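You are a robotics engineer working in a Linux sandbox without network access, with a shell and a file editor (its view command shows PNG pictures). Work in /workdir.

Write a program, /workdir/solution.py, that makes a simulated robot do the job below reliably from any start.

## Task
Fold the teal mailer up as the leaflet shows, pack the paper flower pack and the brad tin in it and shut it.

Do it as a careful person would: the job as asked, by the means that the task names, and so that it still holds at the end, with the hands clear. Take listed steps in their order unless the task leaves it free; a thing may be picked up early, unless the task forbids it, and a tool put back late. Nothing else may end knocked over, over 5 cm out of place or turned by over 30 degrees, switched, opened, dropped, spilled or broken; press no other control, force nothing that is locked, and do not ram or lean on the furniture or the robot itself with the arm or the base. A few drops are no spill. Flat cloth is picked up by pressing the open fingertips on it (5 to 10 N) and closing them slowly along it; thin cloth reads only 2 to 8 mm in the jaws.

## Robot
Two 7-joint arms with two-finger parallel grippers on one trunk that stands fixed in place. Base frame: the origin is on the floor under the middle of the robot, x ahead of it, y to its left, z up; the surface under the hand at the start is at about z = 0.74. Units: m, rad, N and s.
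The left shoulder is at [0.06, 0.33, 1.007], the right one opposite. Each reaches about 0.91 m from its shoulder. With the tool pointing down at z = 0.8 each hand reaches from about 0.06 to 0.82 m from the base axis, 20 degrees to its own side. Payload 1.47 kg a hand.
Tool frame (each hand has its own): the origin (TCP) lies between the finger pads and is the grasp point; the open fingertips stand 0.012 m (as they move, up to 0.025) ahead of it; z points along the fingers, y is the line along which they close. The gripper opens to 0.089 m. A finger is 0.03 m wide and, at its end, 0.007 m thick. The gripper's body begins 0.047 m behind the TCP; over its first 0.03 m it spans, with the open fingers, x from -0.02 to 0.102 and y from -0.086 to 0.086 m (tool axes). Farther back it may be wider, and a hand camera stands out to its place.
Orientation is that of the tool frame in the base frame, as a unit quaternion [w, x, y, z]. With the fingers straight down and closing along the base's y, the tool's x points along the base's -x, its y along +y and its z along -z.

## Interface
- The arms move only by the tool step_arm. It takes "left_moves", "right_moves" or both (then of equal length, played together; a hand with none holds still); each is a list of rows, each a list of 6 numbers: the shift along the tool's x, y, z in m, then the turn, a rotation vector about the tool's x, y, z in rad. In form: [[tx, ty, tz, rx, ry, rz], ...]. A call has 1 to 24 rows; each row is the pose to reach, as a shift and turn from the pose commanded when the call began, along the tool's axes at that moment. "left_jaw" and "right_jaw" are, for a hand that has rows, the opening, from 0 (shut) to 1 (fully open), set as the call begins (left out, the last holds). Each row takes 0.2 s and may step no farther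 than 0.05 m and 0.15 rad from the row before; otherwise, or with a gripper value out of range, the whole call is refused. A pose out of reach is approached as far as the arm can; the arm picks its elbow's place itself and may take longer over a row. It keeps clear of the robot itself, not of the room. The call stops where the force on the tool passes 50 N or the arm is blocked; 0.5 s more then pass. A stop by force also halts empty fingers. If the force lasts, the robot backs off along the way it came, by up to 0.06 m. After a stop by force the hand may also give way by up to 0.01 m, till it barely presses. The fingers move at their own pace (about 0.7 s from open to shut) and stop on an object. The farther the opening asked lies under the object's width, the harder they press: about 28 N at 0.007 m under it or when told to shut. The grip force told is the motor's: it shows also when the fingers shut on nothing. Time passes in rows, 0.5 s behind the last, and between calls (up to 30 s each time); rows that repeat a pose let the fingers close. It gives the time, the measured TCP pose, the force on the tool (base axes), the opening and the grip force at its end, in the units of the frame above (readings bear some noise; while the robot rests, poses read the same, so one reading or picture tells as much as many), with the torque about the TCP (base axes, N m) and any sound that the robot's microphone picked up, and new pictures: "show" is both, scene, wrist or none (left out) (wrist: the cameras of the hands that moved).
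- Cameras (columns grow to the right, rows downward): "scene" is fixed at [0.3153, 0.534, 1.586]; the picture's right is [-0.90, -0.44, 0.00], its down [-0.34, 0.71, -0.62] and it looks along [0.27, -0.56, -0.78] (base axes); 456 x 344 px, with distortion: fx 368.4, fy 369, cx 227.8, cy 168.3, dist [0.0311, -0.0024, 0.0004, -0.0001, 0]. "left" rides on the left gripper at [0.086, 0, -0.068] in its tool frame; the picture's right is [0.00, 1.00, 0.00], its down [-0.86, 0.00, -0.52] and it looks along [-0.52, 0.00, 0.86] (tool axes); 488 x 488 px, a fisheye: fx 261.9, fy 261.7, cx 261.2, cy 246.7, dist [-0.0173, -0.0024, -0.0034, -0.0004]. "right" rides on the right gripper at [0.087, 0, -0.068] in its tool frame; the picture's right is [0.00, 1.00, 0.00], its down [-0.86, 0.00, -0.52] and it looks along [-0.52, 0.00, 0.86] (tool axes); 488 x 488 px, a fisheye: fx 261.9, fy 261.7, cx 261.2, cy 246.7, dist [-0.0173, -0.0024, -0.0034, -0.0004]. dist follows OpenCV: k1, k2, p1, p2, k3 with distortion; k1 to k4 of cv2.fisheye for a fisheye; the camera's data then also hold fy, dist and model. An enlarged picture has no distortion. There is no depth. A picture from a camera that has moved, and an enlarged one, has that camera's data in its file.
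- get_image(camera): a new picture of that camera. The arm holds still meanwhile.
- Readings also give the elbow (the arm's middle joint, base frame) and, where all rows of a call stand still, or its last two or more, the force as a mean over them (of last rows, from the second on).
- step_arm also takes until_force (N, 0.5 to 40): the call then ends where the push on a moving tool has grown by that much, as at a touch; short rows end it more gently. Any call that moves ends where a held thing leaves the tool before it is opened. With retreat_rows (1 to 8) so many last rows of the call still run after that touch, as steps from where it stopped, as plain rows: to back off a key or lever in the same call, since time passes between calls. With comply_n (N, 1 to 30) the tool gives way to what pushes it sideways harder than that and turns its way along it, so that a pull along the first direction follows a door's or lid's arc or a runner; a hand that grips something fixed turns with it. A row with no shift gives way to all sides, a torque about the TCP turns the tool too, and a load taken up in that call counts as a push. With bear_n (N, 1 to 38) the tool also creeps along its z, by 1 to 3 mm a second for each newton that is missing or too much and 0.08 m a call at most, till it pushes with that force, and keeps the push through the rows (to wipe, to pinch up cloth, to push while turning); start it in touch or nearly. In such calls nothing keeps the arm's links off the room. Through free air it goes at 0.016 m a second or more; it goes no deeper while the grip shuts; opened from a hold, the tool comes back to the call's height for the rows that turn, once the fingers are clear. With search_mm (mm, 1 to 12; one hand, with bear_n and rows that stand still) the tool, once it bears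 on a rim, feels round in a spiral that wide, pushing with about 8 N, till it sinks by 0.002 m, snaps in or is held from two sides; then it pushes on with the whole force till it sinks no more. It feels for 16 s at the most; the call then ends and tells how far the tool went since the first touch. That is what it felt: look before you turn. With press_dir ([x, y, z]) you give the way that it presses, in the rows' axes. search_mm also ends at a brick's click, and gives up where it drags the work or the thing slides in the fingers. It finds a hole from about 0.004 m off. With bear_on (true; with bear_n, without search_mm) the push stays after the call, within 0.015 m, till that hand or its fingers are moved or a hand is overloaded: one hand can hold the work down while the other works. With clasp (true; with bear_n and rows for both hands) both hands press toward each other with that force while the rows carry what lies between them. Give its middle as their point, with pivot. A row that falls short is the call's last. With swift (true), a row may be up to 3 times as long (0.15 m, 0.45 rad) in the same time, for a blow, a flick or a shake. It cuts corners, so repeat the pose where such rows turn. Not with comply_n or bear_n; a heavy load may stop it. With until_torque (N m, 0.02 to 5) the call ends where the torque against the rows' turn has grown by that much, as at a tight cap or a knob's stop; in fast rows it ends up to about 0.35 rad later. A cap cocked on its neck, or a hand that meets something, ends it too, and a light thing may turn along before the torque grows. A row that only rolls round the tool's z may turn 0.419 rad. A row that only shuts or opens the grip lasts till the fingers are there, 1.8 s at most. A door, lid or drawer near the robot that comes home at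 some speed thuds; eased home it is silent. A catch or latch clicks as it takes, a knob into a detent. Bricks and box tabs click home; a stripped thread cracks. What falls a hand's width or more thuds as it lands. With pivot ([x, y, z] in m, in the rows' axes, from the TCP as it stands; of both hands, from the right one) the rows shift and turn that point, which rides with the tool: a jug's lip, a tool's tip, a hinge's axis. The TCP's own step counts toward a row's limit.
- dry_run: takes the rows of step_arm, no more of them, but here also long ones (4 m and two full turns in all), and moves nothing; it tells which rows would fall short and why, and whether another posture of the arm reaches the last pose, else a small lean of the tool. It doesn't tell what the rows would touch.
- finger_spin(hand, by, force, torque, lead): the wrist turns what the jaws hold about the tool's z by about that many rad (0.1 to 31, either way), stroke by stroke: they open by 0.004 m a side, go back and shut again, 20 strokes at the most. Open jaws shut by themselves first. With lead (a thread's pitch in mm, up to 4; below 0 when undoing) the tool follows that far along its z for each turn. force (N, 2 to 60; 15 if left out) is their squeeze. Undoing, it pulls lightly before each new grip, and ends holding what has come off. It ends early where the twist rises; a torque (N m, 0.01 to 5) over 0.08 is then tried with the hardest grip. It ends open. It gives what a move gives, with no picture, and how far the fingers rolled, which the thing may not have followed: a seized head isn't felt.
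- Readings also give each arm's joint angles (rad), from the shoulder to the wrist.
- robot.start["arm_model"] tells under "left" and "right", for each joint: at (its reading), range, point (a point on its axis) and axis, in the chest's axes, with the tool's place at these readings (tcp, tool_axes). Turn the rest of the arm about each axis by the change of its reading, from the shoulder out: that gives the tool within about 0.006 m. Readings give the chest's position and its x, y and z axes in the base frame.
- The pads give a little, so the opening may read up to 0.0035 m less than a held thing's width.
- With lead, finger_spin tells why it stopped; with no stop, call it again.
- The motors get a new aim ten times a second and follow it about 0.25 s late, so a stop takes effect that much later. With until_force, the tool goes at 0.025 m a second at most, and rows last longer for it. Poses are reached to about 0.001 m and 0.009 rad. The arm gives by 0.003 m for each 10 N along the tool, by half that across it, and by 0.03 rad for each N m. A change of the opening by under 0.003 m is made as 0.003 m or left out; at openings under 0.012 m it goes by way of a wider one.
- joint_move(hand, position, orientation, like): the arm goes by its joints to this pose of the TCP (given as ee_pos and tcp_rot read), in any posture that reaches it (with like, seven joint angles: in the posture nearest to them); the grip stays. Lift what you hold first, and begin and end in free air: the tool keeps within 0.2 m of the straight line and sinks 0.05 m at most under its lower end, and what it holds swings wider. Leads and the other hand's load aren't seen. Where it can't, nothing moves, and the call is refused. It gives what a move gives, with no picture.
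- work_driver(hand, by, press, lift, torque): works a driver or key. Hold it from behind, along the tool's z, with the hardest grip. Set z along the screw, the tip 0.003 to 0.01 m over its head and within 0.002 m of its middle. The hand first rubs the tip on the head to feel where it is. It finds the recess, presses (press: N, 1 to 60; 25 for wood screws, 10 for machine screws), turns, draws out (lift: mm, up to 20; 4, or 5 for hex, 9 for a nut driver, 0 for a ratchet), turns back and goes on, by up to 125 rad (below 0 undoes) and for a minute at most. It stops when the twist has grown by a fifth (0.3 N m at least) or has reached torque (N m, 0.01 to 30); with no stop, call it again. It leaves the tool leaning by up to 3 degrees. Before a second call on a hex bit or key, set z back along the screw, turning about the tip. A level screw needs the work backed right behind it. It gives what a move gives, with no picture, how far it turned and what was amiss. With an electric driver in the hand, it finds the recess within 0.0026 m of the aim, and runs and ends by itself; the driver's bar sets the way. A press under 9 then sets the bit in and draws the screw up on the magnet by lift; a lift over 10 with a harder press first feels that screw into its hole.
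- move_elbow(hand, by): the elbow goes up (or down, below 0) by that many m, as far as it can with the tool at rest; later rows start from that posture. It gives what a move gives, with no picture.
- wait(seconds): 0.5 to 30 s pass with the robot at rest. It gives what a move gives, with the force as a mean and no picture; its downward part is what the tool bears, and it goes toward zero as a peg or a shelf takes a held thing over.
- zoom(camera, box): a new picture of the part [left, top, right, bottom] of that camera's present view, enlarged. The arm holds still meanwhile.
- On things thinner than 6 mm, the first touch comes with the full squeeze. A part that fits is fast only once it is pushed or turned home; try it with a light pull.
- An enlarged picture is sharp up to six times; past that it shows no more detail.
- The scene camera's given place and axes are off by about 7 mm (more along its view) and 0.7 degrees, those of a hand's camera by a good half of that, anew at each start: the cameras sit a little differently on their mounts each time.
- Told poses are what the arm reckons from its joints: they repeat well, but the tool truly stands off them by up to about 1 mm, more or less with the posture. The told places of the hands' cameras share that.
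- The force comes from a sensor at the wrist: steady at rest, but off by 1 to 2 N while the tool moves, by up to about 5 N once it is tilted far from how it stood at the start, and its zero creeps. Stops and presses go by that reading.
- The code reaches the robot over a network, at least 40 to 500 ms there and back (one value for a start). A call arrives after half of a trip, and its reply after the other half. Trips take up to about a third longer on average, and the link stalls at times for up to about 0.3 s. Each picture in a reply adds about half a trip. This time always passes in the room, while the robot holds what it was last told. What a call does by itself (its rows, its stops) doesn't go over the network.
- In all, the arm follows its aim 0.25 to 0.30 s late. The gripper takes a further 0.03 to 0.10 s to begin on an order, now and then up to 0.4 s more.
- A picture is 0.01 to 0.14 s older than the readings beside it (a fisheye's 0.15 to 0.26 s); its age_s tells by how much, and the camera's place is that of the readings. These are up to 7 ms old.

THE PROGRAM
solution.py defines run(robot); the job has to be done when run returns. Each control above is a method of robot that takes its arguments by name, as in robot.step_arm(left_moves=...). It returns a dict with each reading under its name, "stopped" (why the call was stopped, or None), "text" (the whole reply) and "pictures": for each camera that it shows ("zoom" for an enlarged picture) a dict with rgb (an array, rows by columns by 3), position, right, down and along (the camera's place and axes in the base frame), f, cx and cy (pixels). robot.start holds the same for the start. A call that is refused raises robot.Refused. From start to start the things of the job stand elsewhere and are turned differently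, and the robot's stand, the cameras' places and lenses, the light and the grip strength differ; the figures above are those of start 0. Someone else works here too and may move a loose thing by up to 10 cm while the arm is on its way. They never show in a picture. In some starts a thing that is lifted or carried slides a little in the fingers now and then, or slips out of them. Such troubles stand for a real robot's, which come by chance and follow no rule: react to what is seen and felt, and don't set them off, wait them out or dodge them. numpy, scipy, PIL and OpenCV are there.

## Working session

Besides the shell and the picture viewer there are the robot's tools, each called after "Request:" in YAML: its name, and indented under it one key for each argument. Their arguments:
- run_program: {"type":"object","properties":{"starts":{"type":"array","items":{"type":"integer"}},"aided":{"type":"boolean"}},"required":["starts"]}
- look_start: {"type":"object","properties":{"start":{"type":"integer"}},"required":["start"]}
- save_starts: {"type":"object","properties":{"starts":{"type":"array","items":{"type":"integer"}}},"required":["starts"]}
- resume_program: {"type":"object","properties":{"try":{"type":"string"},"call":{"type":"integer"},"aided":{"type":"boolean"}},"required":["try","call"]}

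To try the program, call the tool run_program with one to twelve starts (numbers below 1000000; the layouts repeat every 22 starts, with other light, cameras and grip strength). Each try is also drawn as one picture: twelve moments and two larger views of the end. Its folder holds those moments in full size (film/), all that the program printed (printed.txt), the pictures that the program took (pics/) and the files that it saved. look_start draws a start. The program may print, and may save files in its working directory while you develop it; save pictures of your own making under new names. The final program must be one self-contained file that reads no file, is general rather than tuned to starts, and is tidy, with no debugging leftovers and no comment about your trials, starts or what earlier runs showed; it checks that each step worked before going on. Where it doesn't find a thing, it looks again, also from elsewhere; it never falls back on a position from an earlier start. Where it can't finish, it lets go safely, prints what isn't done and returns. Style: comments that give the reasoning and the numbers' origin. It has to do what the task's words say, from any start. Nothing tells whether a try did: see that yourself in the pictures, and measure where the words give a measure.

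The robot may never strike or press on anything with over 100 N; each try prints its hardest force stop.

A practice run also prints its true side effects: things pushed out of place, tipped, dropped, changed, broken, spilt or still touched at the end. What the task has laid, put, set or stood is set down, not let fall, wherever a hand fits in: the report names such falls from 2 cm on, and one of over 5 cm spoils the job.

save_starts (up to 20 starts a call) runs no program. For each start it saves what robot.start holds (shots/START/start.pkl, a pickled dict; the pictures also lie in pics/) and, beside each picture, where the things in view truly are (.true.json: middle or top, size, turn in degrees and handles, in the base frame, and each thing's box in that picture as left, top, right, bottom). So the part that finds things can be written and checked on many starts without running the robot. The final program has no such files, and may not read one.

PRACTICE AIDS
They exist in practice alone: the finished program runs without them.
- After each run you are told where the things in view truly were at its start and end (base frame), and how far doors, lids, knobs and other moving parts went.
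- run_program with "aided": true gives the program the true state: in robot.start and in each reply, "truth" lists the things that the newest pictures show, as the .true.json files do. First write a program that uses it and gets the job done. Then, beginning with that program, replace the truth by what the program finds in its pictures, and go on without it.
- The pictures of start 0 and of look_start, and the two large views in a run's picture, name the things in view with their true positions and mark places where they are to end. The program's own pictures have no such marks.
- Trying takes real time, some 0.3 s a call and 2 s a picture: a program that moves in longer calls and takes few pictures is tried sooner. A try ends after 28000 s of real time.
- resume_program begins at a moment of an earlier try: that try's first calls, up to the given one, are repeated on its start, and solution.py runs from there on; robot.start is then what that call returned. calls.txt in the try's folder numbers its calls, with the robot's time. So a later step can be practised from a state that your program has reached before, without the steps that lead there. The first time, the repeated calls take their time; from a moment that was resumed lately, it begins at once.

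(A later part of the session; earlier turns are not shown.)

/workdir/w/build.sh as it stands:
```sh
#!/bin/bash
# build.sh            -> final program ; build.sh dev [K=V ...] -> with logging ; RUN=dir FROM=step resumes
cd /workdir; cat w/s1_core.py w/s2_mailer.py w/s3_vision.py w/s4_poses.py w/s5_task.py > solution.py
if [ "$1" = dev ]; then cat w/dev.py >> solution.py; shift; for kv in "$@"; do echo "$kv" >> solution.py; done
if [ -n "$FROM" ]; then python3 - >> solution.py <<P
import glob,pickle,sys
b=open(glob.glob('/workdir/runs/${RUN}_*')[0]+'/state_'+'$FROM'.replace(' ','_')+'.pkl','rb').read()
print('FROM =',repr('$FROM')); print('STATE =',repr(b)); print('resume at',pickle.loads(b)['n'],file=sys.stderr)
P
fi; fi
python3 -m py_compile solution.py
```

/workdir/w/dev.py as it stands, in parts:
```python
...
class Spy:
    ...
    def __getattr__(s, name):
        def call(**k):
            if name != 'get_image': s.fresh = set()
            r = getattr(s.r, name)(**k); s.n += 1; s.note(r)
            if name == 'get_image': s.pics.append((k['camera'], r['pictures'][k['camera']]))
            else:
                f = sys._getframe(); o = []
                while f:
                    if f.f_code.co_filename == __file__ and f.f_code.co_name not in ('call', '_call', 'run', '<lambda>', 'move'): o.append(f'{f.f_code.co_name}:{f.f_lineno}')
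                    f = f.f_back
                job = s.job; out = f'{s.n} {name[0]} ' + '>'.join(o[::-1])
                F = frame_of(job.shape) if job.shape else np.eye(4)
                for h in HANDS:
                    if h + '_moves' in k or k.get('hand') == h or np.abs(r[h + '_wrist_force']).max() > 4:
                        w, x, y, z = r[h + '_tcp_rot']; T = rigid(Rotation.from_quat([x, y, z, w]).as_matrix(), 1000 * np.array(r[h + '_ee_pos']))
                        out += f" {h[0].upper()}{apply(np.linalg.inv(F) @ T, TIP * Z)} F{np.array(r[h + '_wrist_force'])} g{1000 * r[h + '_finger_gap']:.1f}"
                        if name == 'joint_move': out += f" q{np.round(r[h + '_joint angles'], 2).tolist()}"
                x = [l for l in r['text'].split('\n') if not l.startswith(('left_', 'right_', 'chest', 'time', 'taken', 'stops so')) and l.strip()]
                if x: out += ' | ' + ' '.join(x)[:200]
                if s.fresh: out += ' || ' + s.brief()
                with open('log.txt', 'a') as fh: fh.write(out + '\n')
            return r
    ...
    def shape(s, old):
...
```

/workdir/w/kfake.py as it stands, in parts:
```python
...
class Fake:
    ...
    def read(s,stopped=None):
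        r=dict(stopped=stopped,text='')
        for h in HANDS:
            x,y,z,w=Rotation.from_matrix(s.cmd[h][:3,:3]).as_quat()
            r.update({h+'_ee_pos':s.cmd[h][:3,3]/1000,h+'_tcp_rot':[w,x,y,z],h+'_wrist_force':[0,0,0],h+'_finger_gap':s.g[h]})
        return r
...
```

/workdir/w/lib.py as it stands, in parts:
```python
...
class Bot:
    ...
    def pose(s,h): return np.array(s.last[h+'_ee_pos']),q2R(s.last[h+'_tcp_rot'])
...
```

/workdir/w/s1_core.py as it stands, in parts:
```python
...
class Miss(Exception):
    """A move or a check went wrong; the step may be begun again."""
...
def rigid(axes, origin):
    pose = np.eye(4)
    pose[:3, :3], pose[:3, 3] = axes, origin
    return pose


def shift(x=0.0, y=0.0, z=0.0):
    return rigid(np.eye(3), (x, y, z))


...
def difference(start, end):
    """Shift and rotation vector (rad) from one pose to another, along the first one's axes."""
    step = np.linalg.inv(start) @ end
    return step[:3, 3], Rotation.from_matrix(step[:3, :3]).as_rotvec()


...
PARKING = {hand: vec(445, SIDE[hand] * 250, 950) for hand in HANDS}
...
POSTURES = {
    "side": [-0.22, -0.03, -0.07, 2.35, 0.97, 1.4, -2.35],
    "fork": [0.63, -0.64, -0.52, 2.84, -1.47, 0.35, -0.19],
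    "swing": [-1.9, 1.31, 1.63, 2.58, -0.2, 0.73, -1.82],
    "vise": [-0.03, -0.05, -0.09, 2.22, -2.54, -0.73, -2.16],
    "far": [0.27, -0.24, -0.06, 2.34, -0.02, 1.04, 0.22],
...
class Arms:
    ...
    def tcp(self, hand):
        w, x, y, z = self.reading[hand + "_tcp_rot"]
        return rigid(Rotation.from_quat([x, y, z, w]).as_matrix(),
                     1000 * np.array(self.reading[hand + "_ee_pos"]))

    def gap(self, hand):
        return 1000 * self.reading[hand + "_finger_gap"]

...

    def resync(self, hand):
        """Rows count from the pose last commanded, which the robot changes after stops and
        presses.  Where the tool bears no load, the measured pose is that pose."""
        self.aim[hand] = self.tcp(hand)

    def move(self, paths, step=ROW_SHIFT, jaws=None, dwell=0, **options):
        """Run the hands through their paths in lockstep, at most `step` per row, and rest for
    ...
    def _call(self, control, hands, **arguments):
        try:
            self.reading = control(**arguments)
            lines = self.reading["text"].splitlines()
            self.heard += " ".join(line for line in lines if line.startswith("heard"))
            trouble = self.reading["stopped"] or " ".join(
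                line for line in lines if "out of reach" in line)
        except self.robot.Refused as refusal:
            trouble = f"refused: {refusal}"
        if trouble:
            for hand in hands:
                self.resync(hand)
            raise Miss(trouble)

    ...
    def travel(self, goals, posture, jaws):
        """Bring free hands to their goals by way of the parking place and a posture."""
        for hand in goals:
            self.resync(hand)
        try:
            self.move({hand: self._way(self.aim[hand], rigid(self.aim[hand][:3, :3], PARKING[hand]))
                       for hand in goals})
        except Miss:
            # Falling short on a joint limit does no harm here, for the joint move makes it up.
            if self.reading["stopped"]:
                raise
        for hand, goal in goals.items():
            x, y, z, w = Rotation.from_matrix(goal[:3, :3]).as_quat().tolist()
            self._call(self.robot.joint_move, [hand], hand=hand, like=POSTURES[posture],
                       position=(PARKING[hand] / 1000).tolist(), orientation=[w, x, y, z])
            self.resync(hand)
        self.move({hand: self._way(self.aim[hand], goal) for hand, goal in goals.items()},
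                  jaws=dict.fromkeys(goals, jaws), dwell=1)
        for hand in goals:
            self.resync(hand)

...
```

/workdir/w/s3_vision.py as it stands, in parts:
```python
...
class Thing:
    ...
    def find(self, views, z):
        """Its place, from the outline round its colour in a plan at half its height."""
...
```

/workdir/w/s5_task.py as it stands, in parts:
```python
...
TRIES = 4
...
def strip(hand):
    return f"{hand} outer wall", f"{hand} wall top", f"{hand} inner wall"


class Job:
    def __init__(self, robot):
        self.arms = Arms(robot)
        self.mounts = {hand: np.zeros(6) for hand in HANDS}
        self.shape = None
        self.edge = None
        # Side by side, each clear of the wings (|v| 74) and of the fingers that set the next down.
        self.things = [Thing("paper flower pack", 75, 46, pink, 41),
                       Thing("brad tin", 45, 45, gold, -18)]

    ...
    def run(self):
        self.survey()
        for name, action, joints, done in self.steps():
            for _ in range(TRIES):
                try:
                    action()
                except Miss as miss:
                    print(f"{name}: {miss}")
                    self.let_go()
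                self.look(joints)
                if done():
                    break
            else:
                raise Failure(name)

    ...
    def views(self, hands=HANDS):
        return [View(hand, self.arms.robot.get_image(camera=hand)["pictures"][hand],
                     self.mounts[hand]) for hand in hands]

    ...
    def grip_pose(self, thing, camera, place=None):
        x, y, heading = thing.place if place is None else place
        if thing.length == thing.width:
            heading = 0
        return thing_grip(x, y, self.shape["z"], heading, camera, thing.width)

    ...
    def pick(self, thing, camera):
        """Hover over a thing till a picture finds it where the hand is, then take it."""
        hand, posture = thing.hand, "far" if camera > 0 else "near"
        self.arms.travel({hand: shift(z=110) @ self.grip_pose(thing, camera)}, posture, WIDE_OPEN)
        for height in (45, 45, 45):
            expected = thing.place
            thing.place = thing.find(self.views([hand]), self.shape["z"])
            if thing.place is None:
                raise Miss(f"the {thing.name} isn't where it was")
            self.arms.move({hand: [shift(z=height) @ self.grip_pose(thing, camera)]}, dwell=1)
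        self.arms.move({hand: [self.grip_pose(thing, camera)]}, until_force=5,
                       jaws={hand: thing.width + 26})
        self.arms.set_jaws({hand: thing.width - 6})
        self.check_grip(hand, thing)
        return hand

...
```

Request:
run_program:
  starts: [13]
  aided: true

```text
start 13: the program ran to its end; ended at 115 s after 68 calls; force stops 0; side effects: none; picture: runs/043_start13/film.png
truly, at the start (base frame, m): teal mailer middle [0.536, -0.007, 0.741], turned -84.0 degrees; paper flower pack middle [0.558, 0.322, 0.749], turned 82.0 degrees; teal mailer inside top [0.54, -0.007, 0.743], turned -84.0 degrees; brad tin middle [0.56, -0.358, 0.749], turned 81.0 degrees; teal mailer left inner wall middle [0.516, 0.178, 0.741], turned to 0.0 degrees (shut 90.0, open 0.0); teal mailer left wall top middle [0.519, 0.145, 0.741], turned to 0.0 degrees (shut 90.0, open 0.0); teal mailer right inner wall middle [0.556, -0.192, 0.741], turned to 0.0 degrees (shut 90.0, open 0.0); teal mailer right wall top middle [0.552, -0.159, 0.741], turned to 0.0 degrees (shut 90.0, open 0.0); teal mailer left outer wall middle [0.523, 0.111, 0.741], turned to -0.0 degrees (shut 90.0, open 0.0); teal mailer right front ear middle [0.465, -0.124, 0.741], turned to -0.0 degrees (shut 90.0, open 0.0); teal mailer left front ear middle [0.442, 0.092, 0.741], turned to -0.0 degrees (shut 90.0, open 0.0); teal mailer right outer wall middle [0.549, -0.125, 0.741], turned to -0.0 degrees (shut 90.0, open 0.0); teal mailer left back ear middle [0.606, 0.11, 0.741], turned to 0.0 degrees (shut 90.0, open 0.0); teal mailer right back ear middle [0.63, -0.106, 0.741], turned to 0.0 degrees (shut 90.0, open 0.0); teal mailer front wall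 middle [0.453, -0.016, 0.741], turned to 0.0 degrees (shut 90.0, open 0.0); teal mailer left lid wing middle [0.691, 0.11, 0.741], turned to 0.0 degrees (shut 90.0, open 0.0)
truly, at the end (base frame, m): teal mailer middle [0.536, -0.007, 0.741], turned -84.0 degrees; paper flower pack middle [0.611, 0.32, 0.749], turned 0.0 degrees; teal mailer inside top [0.54, -0.007, 0.743], turned -84.0 degrees; brad tin middle [0.56, -0.356, 0.749], turned 81.0 degrees; teal mailer left inner wall middle [0.516, 0.178, 0.741], turned to 0.0 degrees (shut 90.0, open 0.0); teal mailer right inner wall middle [0.556, -0.192, 0.741], turned to 0.0 degrees (shut 90.0, open 0.0); teal mailer right wall top middle [0.552, -0.159, 0.741], turned to 0.0 degrees (shut 90.0, open 0.0); teal mailer left wall top middle [0.519, 0.145, 0.741], turned to 0.0 degrees (shut 90.0, open 0.0); teal mailer right outer wall middle [0.549, -0.125, 0.741], turned to -0.0 degrees (shut 90.0, open 0.0); teal mailer right front ear middle [0.465, -0.124, 0.741], turned to -0.0 degrees (shut 90.0, open 0.0); teal mailer left outer wall middle [0.523, 0.111, 0.741], turned to -0.0 degrees (shut 90.0, open 0.0); teal mailer left front ear middle [0.442, 0.092, 0.741], turned to -0.0 degrees (shut 90.0, open 0.0); teal mailer left back ear middle [0.606, 0.11, 0.741], turned to 0.0 degrees (shut 90.0, open 0.0); teal mailer right back ear middle [0.63, -0.106, 0.741], turned to 0.0 degrees (shut 90.0, open 0.0); teal mailer left lid wing middle [0.691, 0.11, 0.741], turned to 0.0 degrees (shut 90.0, open 0.0); teal mailer front wall middle [0.453, -0.016, 0.741], turned to 0.0 degrees (shut 90.0, open 0.0)
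truly, parts that move: teal mailer left inner wall turns from 90 (shut) to 0 (open) degrees: 0 at the start, 0 to 0 on the way, 0 at the end; teal mailer left wall top turns from 90 (shut) to 0 (open) degrees: 0 at the start, 0 to 0 on the way, 0 at the end; teal mailer right inner wall turns from 90 (shut) to 0 (open) degrees: 0 at the start, 0 to 0 on the way, 0 at the end; teal mailer right wall top turns from 90 (shut) to 0 (open) degrees: 0 at the start, 0 to 0 on the way, 0 at the end; teal mailer left outer wall turns from 90 (shut) to 0 (open) degrees: -0 at the start, -0 to -0 on the way, -0 at the end; teal mailer right front ear turns from 90 (shut) to 0 (open) degrees: -0 at the start, -0 to -0 on the way, -0 at the end; teal mailer left front ear turns from 90 (shut) to 0 (open) degrees: -0 at the start, -0 to -0 on the way, -0 at the end; teal mailer right outer wall turns from 90 (shut) to 0 (open) degrees: -0 at the start, -0 to -0 on the way, -0 at the end
[12]   paper flower pack [556.7 324.5  82.6] [-1.3  2.5  0.6]
[12]   brad tin [ 559.  -345.5    8.1] [ -1.   12.5 -72.9]
[12] survey x=536(-0.4) y=-7(-0.6) yaw=6(+0.2)
  edge 383.0 {'left': array([ 1.9, -2.2, -7.8, -0.1,  0.3, -0.2]), 'right': array([-1.1, -0.5, -1.3, -0. ,  0. , -0.6])} [(array([558., 322.,  82.]), [0.558, 0.322], 82.0), (array([ 560., -358.,   81.]), [0.56, -0.358], 81.0)]
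[12] == front wall up
[16]   paper flower pack [559.9 321.9  82.4] [ 1.9 -0.1  0.4]
[18]   paper flower pack [559.5 320.6  81.9] [ 1.5 -1.4 -0.1]
[20]   paper flower pack [559.6 320.3  81.9] [ 1.6 -1.7 -0.1]
[32]   brad tin [ 563.6 -358.   -74.1] [   3.6   -0.  -155.1]
[34]   brad tin [ 562.  -359.5  -90. ] [   2.    -1.5 -171. ]
[36]   brad tin [ 562.  -359.5  -90. ] [   2.    -1.5 -171. ]
front wall up: the brad tin isn't in the jaws
[49] look x=536(-0.4) y=-7(-0.3) yaw=6(+0.2) FW=0(+0.2)
[53]   brad tin [ 563.  -356.4  -73.6] [   3.     0.6 -154.6]
[55]   brad tin [ 561.8 -357.9  -88.3] [   1.8   -0.9 -169.3]
[57]   brad tin [ 561.8 -358.1   88.3] [ 1.8 -1.1  7.3]
front wall up: the brad tin isn't in the jaws
[68] look x=536(-0.1) y=-7(-0.3) yaw=6(+0.2) FW=0(-0.1)
Not done: front wall up
```

```bash
cd /workdir; cut -c1-230 runs/043_start13/log.txt | sed -n 1,36p
```

```text
1 s survey:1387>survey:917>travel:207 L[444.9 250.1 924.8] F[ 0.3 -0.1  0. ] g88.8 R[ 445.  -250.4  925.1] F[ 0.1 -0.1  0.2] g88.8 | left joints allow a turn about the tool's z of: [0.873, -5.934] right joints allow a turn about t
2 j survey:1387>survey:917>travel:215 L[438.6 250.  926.1] F[ 0.1 -0.2  0.1] g88.8 q[-1.18, 1.07, 1.84, 2.02, -0.8, 1.73, -2.21] || M(536,-7,6,t0) 
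3 j survey:1387>survey:917>travel:215 R[ 438.4 -249.7  926.3] F[-0.1 -0.1 -0.1] g88.8 q[-1.17, 1.07, 1.83, 2.02, -0.8, 1.73, -2.21] || M(536,-7,6,t0) 
4 s survey:1387>survey:917>travel:218 L[ 524.1  179.7 1026.1] F[0.1 0.1 0.1] g88.8 R[ 523.  -180.6 1025.5] F[ 0.1  0.1 -0.1] g88.8 | left joints allow a turn about the tool's z of: [0.873, -5.76] right joints allow a turn about th
7 s survey:1387>survey:922>travel:207 L[-80.6 260.1 185.1] F[0.3 0.  0.2] g88.8 R[-113.9 -238.5  186.1] F[ 0.  -0.1  0.2] g88.8 | left joints allow a turn about the tool's z of: [1.222, -5.934] right joints allow a turn about the 
8 j survey:1387>survey:922>travel:215 L[-74.1 238.  198.1] F[ 0.4 -0.2  0.1] g88.8 q[-0.29, 0.0, -0.04, 2.35, 1.01, 1.44, -2.39] || M(536,-7,6,t0) 
9 j survey:1387>survey:922>travel:215 R[-106.8 -217.2  197.9] F[-0.1  0.  -0.1] g88.8 q[-0.46, 0.0, 0.13, 2.35, 1.01, 1.44, -2.4] || M(536,-7,6,t0) 
10 s survey:1387>survey:922>travel:218 L[-12.1 204.3 189.9] F[ 0.1 -0.1 -0.2] g88.8 R[ -39.2 -193.   189.9] F[ 0.1  0.  -0.1] g88.8 | left joints allow a turn about the tool's z of: [0.698, -5.411] right joints allow a turn about 
13 s raise_front_wall:1120>bring_to_edge:1082>tidy:1045>set_aside:1030>pick:1004>travel:207 L[-65.6 244.3 198.8] F[ 0.7 -0.1 -0.1] g88.8 | left joints allow a turn about the tool's z of: [0.524, -5.411] || M(536,-7,6,t0) 
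14 j raise_front_wall:1120>bring_to_edge:1082>tidy:1045>set_aside:1030>pick:1004>travel:215 L[-61.8 269.4 185.4] F[0.3 0.  0.2] g88.8 q[-1.05, -0.66, 1.17, 2.3, 0.46, 1.16, 1.27] || M(536,-7,6,t0) 
15 s raise_front_wall:1120>bring_to_edge:1082>tidy:1045>set_aside:1030>pick:1004>travel:218 L[ 57.3 325.5 116.2] F[0.3 0.1 0.2] g88.8 | left joints allow a turn about the tool's z of: [4.538, -2.269] || M(536,-7,6,t0) 
17 s raise_front_wall:1120>bring_to_edge:1082>tidy:1045>set_aside:1030>pick:1010 L[ 57.1 325.2  50.4] F[0.2 1.  0.1] g88.8 | left joints allow a turn about the tool's z of: [4.712, -2.269] || M(536,-7,6,t0) 
19 s raise_front_wall:1120>bring_to_edge:1082>tidy:1045>set_aside:1030>pick:1010 L[ 57.1 324.4  50.6] F[ 0.1  0.1 -0.1] g88.8 | left joints allow a turn about the tool's z of: [4.712, -2.269] || M(536,-7,6,t0) 
21 s raise_front_wall:1120>bring_to_edge:1082>tidy:1045>set_aside:1030>pick:1010 L[ 57.1 324.4  50.6] F[ 0.1  0.2 -0.1] g88.8 | left joints allow a turn about the tool's z of: [4.712, -2.269] || M(536,-7,6,t0) 
22 s raise_front_wall:1120>bring_to_edge:1082>tidy:1045>set_aside:1030>pick:1011 L[ 57.3 325.    4.9] F[0.1 0.1 0.1] g72.0 | left joints allow a turn about the tool's z of: [4.712, -2.269] || M(536,-7,6,t0) 
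23 s raise_front_wall:1120>bring_to_edge:1082>tidy:1045>set_aside:1030>pick:1013>set_jaws:200 L[ 57.3 325.    5.1] F[0.3 0.1 0. ] g45.6 | left joints allow a turn about the tool's z of: [4.712, -2.269] || M(536,-7,6,t0) 
24 s raise_front_wall:1120>bring_to_edge:1082>tidy:1045>set_aside:1032 L[109.2 315.7  15.2] F[-0.1  0.  -0.3] g45.6 | left joints allow a turn about the tool's z of: [2.967, -3.84] || M(536,-7,6,t0) 
25 s raise_front_wall:1120>bring_to_edge:1082>tidy:1045>set_aside:1034>set_down:1022 L[109.1 316.4  11.7] F[ 0.1  0.  -0.4] g45.6 | left joints allow a turn about the tool's z of: [2.967, -3.84] || M(536,-7,6,t0) 
26 s raise_front_wall:1120>bring_to_edge:1082>tidy:1045>set_aside:1034>set_down:1024>touch:192 L[110.4 317.1   5. ] F[0.1 0.1 0.1] g45.6 | left joints allow a turn about the tool's z of: [2.967, -3.84] stopped in row 5 (left hand)
27 s raise_front_wall:1120>bring_to_edge:1082>tidy:1045>set_aside:1034>set_down:1027>set_jaws:200 L[109.2 316.9   4.8] F[0.2 0.1 0. ] g50.8 | left joints allow a turn about the tool's z of: [2.967, -3.84] || M(536,-7,6,t0) 
28 s raise_front_wall:1120>bring_to_edge:1082>tidy:1045>set_aside:1036>lift_off:895 L[109.  316.7  45.2] F[ 0.6  0.1 -0.1] g50.8 | left joints allow a turn about the tool's z of: [2.967, -3.84] || M(536,-7,6,t0) 
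29 s raise_front_wall:1120>bring_to_edge:1082>tidy:1045>set_aside:1030>pick:1004>travel:207 R[-114.4 -210.4  197.9] F[ 0.   0.  -0.3] g88.8 | right joints allow a turn about the tool's z of: [5.411, -0.524] || M(536,-7,6,t0) 
30 j raise_front_wall:1120>bring_to_edge:1082>tidy:1045>set_aside:1030>pick:1004>travel:215 R[-112.6 -232.   185.5] F[ 0.3 -0.3 -0.4] g88.8 q[0.45, -0.37, -0.22, 2.5, -0.16, 0.84, 0.34] || M(536,-7,6,t0) 
31 s raise_front_wall:1120>bring_to_edge:1082>tidy:1045>set_aside:1030>pick:1004>travel:218 R[ -13.2 -351.6  115.5] F[ 0.1 -0.2  0.2] g88.8 | right joints allow a turn about the tool's z of: [3.84, -2.967] || M(536,-7,6,t0) 
33 s raise_front_wall:1120>bring_to_edge:1082>tidy:1045>set_aside:1030>pick:1010 R[ -14.4 -351.3   50.8] F[-0.1 -0.2 -0.1] g88.8 | right joints allow a turn about the tool's z of: [3.84, -3.665] || M(536,-7,6,t0) 
35 s raise_front_wall:1120>bring_to_edge:1082>tidy:1045>set_aside:1030>pick:1010 R[ -14.  -351.5   50.8] F[0.1 0.  0.1] g88.8 | right joints allow a turn about the tool's z of: [3.84, -3.665] || M(536,-7,6,t0) 
37 s raise_front_wall:1120>bring_to_edge:1082>tidy:1045>set_aside:1030>pick:1010 R[ -14.  -351.5   50.8] F[0.2 0.  0.1] g88.8 | right joints allow a turn about the tool's z of: [3.84, -3.665] || M(536,-7,6,t0) 
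38 s raise_front_wall:1120>bring_to_edge:1082>tidy:1045>set_aside:1030>pick:1011 R[ -14.5 -351.     5.7] F[ 0.1  0.1 -0.2] g70.8 | right joints allow a turn about the tool's z of: [3.84, -3.84] || M(536,-7,6,t0) 
39 s raise_front_wall:1120>bring_to_edge:1082>tidy:1045>set_aside:1030>pick:1013>set_jaws:200 R[ -14.5 -351.1    5.9] F[ 0.   0.  -0.1] g48.0 | right joints allow a turn about the tool's z of: [3.84, -3.84] || M(536,-7,6,t0) 
40 s let_go:903>unpinch:882>set_jaws:200 L[109.3 317.1  44.9] F[ 0.3  0.2 -0.1] g64.8 | left joints allow a turn about the tool's z of: [2.967, -3.84] || M(536,-7,6,t0) 
41 s let_go:903>unpinch:883 L[ 97.1 317.8 113.3] F[ 0.  -0.1 -0.2] g64.8 | left joints allow a turn about the tool's z of: [2.967, -3.665] || M(536,-7,6,t0) 
42 s let_go:903>unpinch:882>set_jaws:200 R[ -14.4 -351.1    5.9] F[ 0.1  0.1 -0.2] g61.6 | right joints allow a turn about the tool's z of: [3.84, -3.84] || M(536,-7,6,t0) 
43 s let_go:903>unpinch:883 R[ -26.5 -350.5   74.6] F[ 0.   0.  -0.1] g61.6 | right joints allow a turn about the tool's z of: [3.84, -2.967] || M(536,-7,6,t0) 
44 s look:1394>look:934>travel:207 L[-57.6 264.5 186.1] F[ 0.2  0.1 -0.1] g64.8 R[-112.3 -231.3  184.8] F[ 0.5  0.  -0.2] g61.6 | left joints allow a turn about the tool's z of: [4.189, -2.618] right joints allow a turn about the 
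45 j look:1394>look:934>travel:215 L[-65.4 243.3 198.6] F[ 0.2 -0.1 -0.3] g64.8 q[-0.43, 0.0, 0.1, 2.35, 1.0, 1.44, -2.39] || M(536,-7,6,t0) 
46 j look:1394>look:934>travel:215 R[-114.3 -209.8  198.1] F[ 0.1  0.  -0.2] g61.6 q[-0.04, 0.0, -0.29, 2.35, 1.0, 1.44, -2.39] || M(536,-7,6,t0) 
```

```bash
cd /workdir; python3 - <<'E'
p='/workdir/w/s5_task.py'; s=open(p).read()
s=s.replace('"brad tin", 45, 45','"brad tin", 49, 49')
s=s.replace('''        for height in (45, 45, 45):
            expected = thing.place
            thing.place = thing.find(self.views([hand]), self.shape["z"])
            if thing.place is None:
                raise Miss(f"the {thing.name} isn't where it was")
            self.arms.move({hand: [shift(z=height) @ self.grip_pose(thing, camera)]}, dwell=1)
''','''        for _ in range(TRIES):
            thing.place = thing.find(self.views([hand]), self.shape["z"])
            if thing.place is None:
                raise Miss(f"the {thing.name} isn't where it was")
            hover = shift(z=45) @ self.grip_pose(thing, camera)
            offset, rotvec = difference(self.arms.aim[hand], hover)
            self.arms.move({hand: [hover]}, dwell=1)
            if np.linalg.norm(offset) < 6 and np.linalg.norm(rotvec) < 0.1:
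                break
''')
open(p,'w').write(s)
p='/workdir/w/s1_core.py'; s=open(p).read()
s=s.replace('''    def resync(self, hand):
        """Rows count from the pose last commanded, which the robot changes after stops and
        presses.  Where the tool bears no load, the measured pose is that pose."""
        self.aim[hand] = self.tcp(hand)
''','''    def resync(self, hand, always=False):
        """Rows count from the pose last commanded, which the robot changes after stops and
        presses.  Where the tool bears no load, the measured pose is that pose, give or take
        the 1 mm and 0.009 rad to which poses are reached."""
        offset, rotvec = difference(self.aim[hand], self.tcp(hand))
        if always or np.linalg.norm(offset) > 2 or np.linalg.norm(rotvec) > 0.018:
            self.aim[hand] = self.tcp(hand)
''')
s=s.replace('''            for hand in hands:
                self.resync(hand)
            raise Miss(trouble)''','''            for hand in hands:
                self.resync(hand, always=True)
            raise Miss(trouble)''')
s=s.replace('''            self._call(self.robot.joint_move, [hand], hand=hand, like=POSTURES[posture],
                       position=(PARKING[hand] / 1000).tolist(), orientation=[w, x, y, z])
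''','''            self.aim[hand] = rigid(goal[:3, :3], PARKING[hand])
            self._call(self.robot.joint_move, [hand], hand=hand, like=POSTURES[posture],
                       position=(PARKING[hand] / 1000).tolist(), orientation=[w, x, y, z])
''')
open(p,'w').write(s)
p='/workdir/w/dev.py'; s=open(p).read()
s=s.replace("""o.append(f'{f.f_code.co_name}:{f.f_lineno}')""","""o.append(f.f_code.co_name[:12])""")
s=s.replace("""'>'.join(o[::-1])""","""'>'.join([x for i,x in enumerate(o) if x not in o[:i]][:2][::-1])""")
s=s.replace("""g{1000 * r[h + '_finger_gap']:.1f}\"""","""g{1000 * r[h + '_finger_gap']:.1f} e{np.linalg.norm((T - job.arms.aim[h])[:3, 3]):.1f}\"""")
s=s.replace("""'taken', 'stops so')) and l.strip()]""","""'taken', 'stops so')) and l.strip() and 'joints allow' not in l]""")
s=s.replace("""fh.write(out + '\\n')""","""fh.write(' '.join(out.split()).replace('[ ', '[').replace(' ]', ']') + '\\n')""")
open(p,'w').write(s)
E
cat > w/lg.sh <<'E'
#!/bin/bash
# lg.sh [from to] : log lines of the newest run (or RUN=nnn) without the travel calls
cd /workdir; d=$(ls -dt runs/${RUN}*/ | head -1); echo $d
if [ -z "$1" ]; then cut -c1-250 $d/printed.txt; else awk -v a=$1 -v b=$2 '$1>=a && $1<=b' $d/log.txt | if [ -z "$ALL" ]; then grep -v -E '^[0-9]+ [sj] [a-z_>]*travel [^|]*(\|\| .*)?$'; else cat; fi | cut -c1-${W:-200}; fi
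E
chmod +x w/lg.sh; w/build.sh dev "TRIES=2" "UNTIL='right ears in'"
```

```text
(no output)
```

Request:
run_program:
  starts: [13]
  aided: true

```text
start 13: the program ran to its end; ended at 382 s after 172 calls; force stops 0; side effects: none; picture: runs/044_start13/film.png
truly, at the start (base frame, m): teal mailer middle [0.536, -0.007, 0.741], turned -84.0 degrees; paper flower pack middle [0.558, 0.322, 0.749], turned 82.0 degrees; teal mailer inside top [0.54, -0.007, 0.743], turned -84.0 degrees; brad tin middle [0.56, -0.358, 0.749], turned 81.0 degrees; teal mailer left inner wall middle [0.516, 0.178, 0.741], turned to 0.0 degrees (shut 90.0, open 0.0); teal mailer left wall top middle [0.519, 0.145, 0.741], turned to 0.0 degrees (shut 90.0, open 0.0); teal mailer right inner wall middle [0.556, -0.192, 0.741], turned to 0.0 degrees (shut 90.0, open 0.0); teal mailer right wall top middle [0.552, -0.159, 0.741], turned to 0.0 degrees (shut 90.0, open 0.0); teal mailer left outer wall middle [0.523, 0.111, 0.741], turned to -0.0 degrees (shut 90.0, open 0.0); teal mailer right front ear middle [0.465, -0.124, 0.741], turned to -0.0 degrees (shut 90.0, open 0.0); teal mailer left front ear middle [0.442, 0.092, 0.741], turned to -0.0 degrees (shut 90.0, open 0.0); teal mailer right outer wall middle [0.549, -0.125, 0.741], turned to -0.0 degrees (shut 90.0, open 0.0); teal mailer left back ear middle [0.606, 0.11, 0.741], turned to 0.0 degrees (shut 90.0, open 0.0); teal mailer right back ear middle [0.63, -0.106, 0.741], turned to 0.0 degrees (shut 90.0, open 0.0); teal mailer front wall middle [0.453, -0.016, 0.741], turned to 0.0 degrees (shut 90.0, open 0.0); teal mailer left lid wing middle [0.691, 0.11, 0.741], turned to 0.0 degrees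 (shut 90.0, open 0.0)
truly, at the end (base frame, m): teal mailer middle [0.495, 0.0, 0.741], turned -90.0 degrees; paper flower pack middle [0.611, 0.32, 0.749], turned 0.0 degrees; teal mailer inside top [0.499, 0.0, 0.743], turned -90.0 degrees; brad tin middle [0.6, -0.36, 0.749], turned 81.0 degrees; teal mailer right lid wing middle [0.608, -0.099, 0.838], turned to 0.1 degrees (shut 90.0, open 0.0); teal mailer left lid wing middle [0.608, 0.1, 0.838], turned to 0.3 degrees (shut 90.0, open 0.0); teal mailer right inner wall middle [0.495, -0.186, 0.742], turned to -0.0 degrees (shut 90.0, open 0.0); teal mailer left inner wall middle [0.495, 0.187, 0.742], turned to -0.0 degrees (shut 90.0, open 0.0); teal mailer right wall top middle [0.495, -0.152, 0.742], turned to -0.0 degrees (shut 90.0, open 0.0); teal mailer left wall top middle [0.495, 0.153, 0.742], turned to 0.0 degrees (shut 90.0, open 0.0); teal mailer right back ear middle [0.544, -0.084, 0.779], turned to 91.2 degrees (shut 90.0, open 0.0); teal mailer left back ear middle [0.545, 0.085, 0.779], turned to 91.4 degrees (shut 90.0, open 0.0); teal mailer right front ear middle [0.448, -0.084, 0.778], turned to 90.1 degrees (shut 90.0, open 0.0); teal mailer left front ear middle [0.448, 0.086, 0.778], turned to 89.4 degrees (shut 90.0, open 0.0); teal mailer right outer wall middle [0.495, -0.119, 0.742], turned to 0.3 degrees (shut 90.0, open 0.0); teal mailer left outer wall middle [0.495, 0.119, 0.742], turned to 0.3 degrees (shut 90.0, open 0.0)
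truly, parts that move: teal mailer left inner wall turns from 90 (shut) to 0 (open) degrees: 0 at the start, 0 to 0 on the way, -0 at the end; teal mailer left wall top turns from 90 (shut) to 0 (open) degrees: 0 at the start, 0 to 0 on the way, 0 at the end; teal mailer right inner wall turns from 90 (shut) to 0 (open) degrees: 0 at the start, 0 to 0 on the way, -0 at the end; teal mailer right wall top turns from 90 (shut) to 0 (open) degrees: 0 at the start, 0 to 0 on the way, -0 at the end; teal mailer left outer wall turns from 90 (shut) to 0 (open) degrees: -0 at the start, -1 to 0.6 on the way, 0.3 at the end; teal mailer right front ear turns from 90 (shut) to 0 (open) degrees: -0 at the start, -0.3 to 172 on the way, 90.1 at the end; teal mailer left front ear turns from 90 (shut) to 0 (open) degrees: -0 at the start, -0 to 172 on the way, 89.4 at the end; teal mailer right outer wall turns from 90 (shut) to 0 (open) degrees: -0 at the start, -1 to 0.3 on the way, 0.3 at the end
[12]   paper flower pack [556.6 324.4  82.4] [-1.4  2.4  0.4]
[12]   brad tin [ 559.  -346.1    9.5] [ -1.   11.9 -71.5]
[12] survey x=536(-0.4) y=-7(-0.6) yaw=6(+0.2)
  edge 383.0 {'left': array([ 1.9, -1.9, -8. , -0. ,  0.2, -0.3]), 'right': array([-1. , -0.3, -1.2,  0. ,  0. , -0.6])} [(array([558., 322.,  82.]), [0.558, 0.322], 82.0), (array([ 560., -358.,   81.]), [0.56, -0.358], 81.0)]
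[12] == front wall up
[16]   paper flower pack [559.4 321.7  81.6] [ 1.4 -0.3 -0.4]
[18]   paper flower pack [559.6 320.9  82.2] [ 1.6 -1.1  0.2]
[30]   brad tin [ 563.8 -357.6  -72. ] [   3.8    0.4 -153. ]
[32]   brad tin [ 562.3 -359.8   85.2] [ 2.3 -1.8  4.2]
[46] look x=536(-0.1) y=-7(-0.2) yaw=6(+0.3)
[65] look x=458(-0.1) y=-8(-0.8) yaw=4(+0.2)
[90] look x=458(+0.5) y=4(-1.2) yaw=0(+0.3) FW=59(+0.0?)
[90] == back wall up
[118] look x=496(-0.0) y=-1(-0.0) yaw=-0(+0.2) pitch=-0(+0.0?) FW=60(+0.0?) BW=59(+0.0?)
[118] == left ears in
[145] look x=494(-0.3) y=0(-0.3) yaw=0(+0.3) FW=60(+0.0?) BW=60(+0.0?) LFE=90(+0.9) LBE=92(+0.3)
[145] == right ears in
[172] look x=495(-0.4) y=0(-0.3) yaw=0(+0.2) FW=61(+0.0?) BW=59(+0.0?) RFE=90(-0.7) RBE=91(-0.3)
ALL DONE 172
```

```bash
cd /workdir; w/lg.sh 47 140
```

```text
runs/044_start13/
51 s raise_front_>bring_to_edg L[75.9 147.6 7.] F[0.3 0.1 -0.1] g0.0 e0.1 R[-76.3 -147.6 6.4] F[0.5 0. -0.2] g0.0 e0.6 || M(536,-7,6,t0)
52 s bring_to_edg>touch L[75.7 147.6 -0.7] F[0.3 0.1 0.3] g0.0 e5.3 | stopped in row 6 (left hand): the force on the tool changed by as much as was asked; the commanded pose now lies on the row's line
53 s bring_to_edg>lift_off L[75.5 147.6 6.1] F[0. 0. -0.1] g0.0 e0.3 || M(536,-7,6,t0)
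54 s bring_to_edg>touch R[-75.9 -147.6 0.5] F[0.3 0.2 -0.2] g0.0 e6.5 | stopped in row 6 (right hand): the force on the tool changed by as much as was asked; the commanded pose now lies on the row's l
55 s bring_to_edg>lift_off R[-76.2 -147.9 6.7] F[0.3 0.3 0.1] g0.0 e0.9 || M(536,-7,6,t0)
56 s raise_front_>bring_to_edg L[75.6 147.7 -0.8] F[0.5 -0.2 -0.3] g0.0 e0.7 R[-76.6 -147.7 0.8] F[0.2 0.1 -0.1] g0.0 e0.5 || M(536,-7,6,t0)
57 s raise_front_>bring_to_edg L[70.1 141.3 -0.5] F[0.6 0. -0.1] g0.0 e0.9 R[-70.5 -141.8 0.5] F[0.2 0.1 -0.2] g0.0 e0.5 || M(536,-7,6,t0)
58 s raise_front_>bring_to_edg L[2.8 149.5 0.] F[0.8 0.8 -0.5] g0.0 e0.4 R[-165.8 -117.7 3.1] F[2.7 -0.9 6.2] g0.0 e2.7 || M(463,-5,4,t0)
59 s raise_front_>bring_to_edg L[75.8 147.4 30.4] F[0.3 0.3 -0.2] g0.0 e0.4 R[-76. -147.9 29.8] F[0.4 0.2 -0.1] g0.0 e0.5 || M(458,-8,4,t0)
69 s raise_front_>pin R[15.5 -45.3 15.1] F[0.3 0. 0.4] g0.0 e0.6 || M(458,-8,4,t0)
70 s pin>touch R[15.3 -45.3 4.5] F[0.4 0. 0.7] g0.0 e7.7 | stopped in row 7 (right hand): the force on the tool changed by as much as was asked; the commanded pose now lies on the row's line, as far a
71 s raise_front_>pin R[16.4 -44.7 3.1] F[-6.7 -4.8 23.] g0.0 e1.7 || M(459,-8,4,t0)
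75 s raise_front_ L[-108.7 54.9 -1.2] F[0.4 0. -0.1] g49.9 e0.6 R[16.9 -44.4 3.1] F[-5.9 -4.5 22.9] g0.0 e2.2 || M(459,-7,4,t0)
76 s raise_front_ L[-79. 55.2 25.3] F[-0.4 1. -4.2] g50.4 e1.2 R[20. -43.5 3.3] F[-1.8 -1.7 21.1] g0.0 e4.9 || M(463,-6,3,t0) FW=16
77 s shut_on_card>set_jaws L[-79.1 55.2 27.8] F[-2.9 3.1 2.9] g5.3 e1.8 R[22.3 -43.3 3.3] F[-0.2 -1.4 22.6] g0.0 e6.9 || M(467,-5,1,t0) FW=36
78 s raise_front_ L[-48.4 52.7 47.1] F[0.4 3.6 15.6] g4.8 e11.8 R[22.3 -43.2 3.3] F[-0.1 -1.5 23.1] g0.0 e6.9 || M(467,-5,1,t0) FW=82
79 s raise_front_ L[-47.9 51.6 46.7] F[1.2 0.6 14.7] g4.3 e11.9 R[13.7 -199.7 104.6] F[0.5 0.1 0.1] g0.0 e15.4 || M(470,-3,3,t0) FW=82
80 s raise_front_ L[-50. 52.9 46.9] F[-3.7 6.1 19.3] g3.6 e11.2 || M(459,-2,4,t0) FW=92
81 s release_fron>carry L[-49.6 48.2 46.9] F[-1. -4.7 14.7] g2.9 e12.8 || M(454,1,0,t0) FW=89
82 s raise_front_>release_fron L[-62.9 50.2 43.4] F[-3. -1.1 13.6] g3.2 e10.3 || M(458,4,0,t0) FW=68
83 s unpinch>set_jaws L[-62.7 49.9 43.7] F[0.3 0.2 -0.1] g24.0 e10.6 || M(458,4,0,t0) FW=60
84 s release_fron>unpinch L[-89.7 55. 100.2] F[0.3 0.1 -0.3] g24.0 e0.3 || M(458,4,0,t0) FW=60
94 s grip_front_w>pinch R[-71.4 -65.3 31.4] F[0.5 0.2 -0.1] g35.5 e0.3 || M(458,4,0,t0) FW=60
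95 s shut_on_card>set_jaws R[-71.6 -65.3 31.6] F[0.5 -0.1 -0.1] g2.9 e0.4 || M(458,3,0,t0) FW=59
96 s raise_back_w>grip_front_w R[-53.1 -64.8 36.8] F[0.1 -0.1 0.6] g3.2 e0.5 || M(458,4,0,t0) FW=90
97 s raise_back_w>carry R[-53.4 -64.9 36.8] F[0.5 -0.2 0.3] g3.2 e0.5 || M(450,0,0,t0) FW=90
101 s raise_back_w>pin L[247.5 34.9 14.8] F[0.1 -0.1 -0.1] g0.0 e0.5 || M(450,0,0,t0) FW=90
102 s pin>touch L[248.6 35.2 6.4] F[-0.1 0.2 0.6] g0.0 e9.6 | stopped in row 7 (left hand): the force on the tool changed by as much as was asked; the commanded pose now lies on the row's line, as far
103 s raise_back_w>pin L[249.6 34.1 5.7] F[-5.1 2.1 12.4] g0.0 e1.6 || M(451,0,0,t0) FW=89
104 s raise_back_w>swing L[253.8 35.9 5.6] F[1.9 2.1 12.1] g0.0 e4.8 R[126.5 -65.4 117.8] F[0.2 -1.8 2.7] g3.2 e4.5 || M(526,-1,0,t108) FW=49 BW=107
105 s raise_back_w>swing L[253.4 35.7 5.6] F[1.3 2.3 12.4] g0.0 e4.5 R[173.8 -65.6 78.8] F[4.2 -0.5 8.9] g3.2 e9.1 || M(548,-2,1,t137) FW=38 BW=136
106 s raise_back_w>swing L[253.2 35.4 5.6] F[0.9 1.6 12.3] g0.0 e4.3 R[59.7 -65.6 132.3] F[0.3 -0.4 0.1] g2.9 e1.9 || M(496,-1,0,t76) ROW=-1 FW=61 BW=74 lid=3
107 s raise_back_w L[99. 259.2 138.3] F[0.1 0. 0.3] g0.0 e11.7 || M(496,-1,0,t75) LOW=-1 ROW=-1 FW=61 BW=74
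108 s raise_back_w>swing R[-53.7 -64.9 37.8] F[-0.1 -0.9 1.5] g3.2 e1.5 || M(450,0,0,t0) FW=90 BW=58 lid=2
109 s release_fron>carry R[-53.5 -64.7 37.5] F[-0.7 0.3 0.8] g3.2 e1.1 || M(494,0,0,t0) FW=90 BW=58 lid=2
110 s raise_back_w>release_fron R[-65.1 -64.5 35.7] F[0.3 -0.4 1.3] g2.9 e1.5 || M(496,-1,0,t0) FW=70 BW=58
111 s unpinch>set_jaws R[-65.4 -64.7 34.9] F[0.3 0.1 -0.4] g24.0 e0.7 || M(496,-1,0,t0) FW=60 BW=58
112 s release_fron>unpinch R[-75.9 -127.9 62.9] F[-0.1 0.2 -0.1] g24.0 e1.1 || M(496,-1,0,t0) FW=60 BW=58
122 s grip_front_w>pinch R[-71.5 -44.4 31.3] F[0.2 0.1 -0.3] g35.5 e0.7 || M(496,-1,0,t0) FW=60 BW=58
123 s shut_on_card>set_jaws R[-71.1 -44.7 31.9] F[1.2 0. 2.2] g2.9 e0.6 || M(495,-1,-1,t0) FW=60 BW=58
124 s fold_ears>grip_front_w R[-53.5 -45.3 37.] F[0.4 0. 0.7] g2.9 e0.7 || M(495,-1,0,t0) FW=90 BW=58 lid=3
125 s fold_ears>carry R[-53.7 -45.4 36.8] F[0.5 -0.3 0.7] g2.9 e0.6 || M(494,0,0,t0) FW=90 BW=59 lid=3
129 s fold_ears L[95. 126.8 17.9] F[0.4 0.3 -0.1] g0.0 e0.3 || M(494,0,0,t0) FW=90 BW=60
130 s fold_ears L[52.3 54.3 17.3] F[-1.6 0.6 -0.2] g0.0 e0.8 || M(496,-1,-1,t0) LBE=169 FW=89 BW=51 lid=3
131 s fold_ears L[56.4 52.7 18.5] F[-2.5 0.4 1.3] g0.0 e1.0 || M(497,-1,-1,t0) LBE=172 FW=89 BW=50 lid=3
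132 s fold_ears L[24.9 174.8 32.3] F[0.2 0. 0.] g0.0 e0.4 || M(494,0,0,t0) LBE=92 FW=90 BW=52
133 s fold_ears L[-75.3 126.4 17.7] F[0.5 0.3 0.] g0.0 e0.6 || M(494,0,0,t0) LBE=92 FW=90 BW=54
134 s fold_ears L[-37.4 55.3 17.8] F[2.2 1.3 0.] g0.0 e0.7 || M(493,1,0,t0) LFE=172 LBE=92 FW=90 BW=56
135 s fold_ears L[-24.7 175.4 32.7] F[0.2 0. 0.] g0.0 e0.5 || M(494,0,0,t0) LFE=90 LBE=92 FW=90 BW=57
136 s release_fron>carry R[-53.2 -45.1 36.7] F[0.9 0.5 0.9] g2.9 e0.4 || M(494,0,0,t0) LFE=90 LBE=92 FW=90 BW=57
137 s fold_ears>release_fron R[-65.9 -45.4 34.8] F[0.2 1. 2.2] g2.9 e0.8 || M(493,0,0,t0) LFE=90 LBE=92 FW=70 BW=58
138 s unpinch>set_jaws R[-65.4 -45.2 34.7] F[0.6 -0.2 0.1] g24.0 e0.4 || M(494,0,0,t0) LFE=90 LBE=92 FW=61 BW=58
139 s release_fron>unpinch R[-88.1 -68.8 95.7] F[0.4 -0.1 0.2] g24.0 e0.5 || M(494,0,0,t0) LFE=90 LBE=92 FW=60
```

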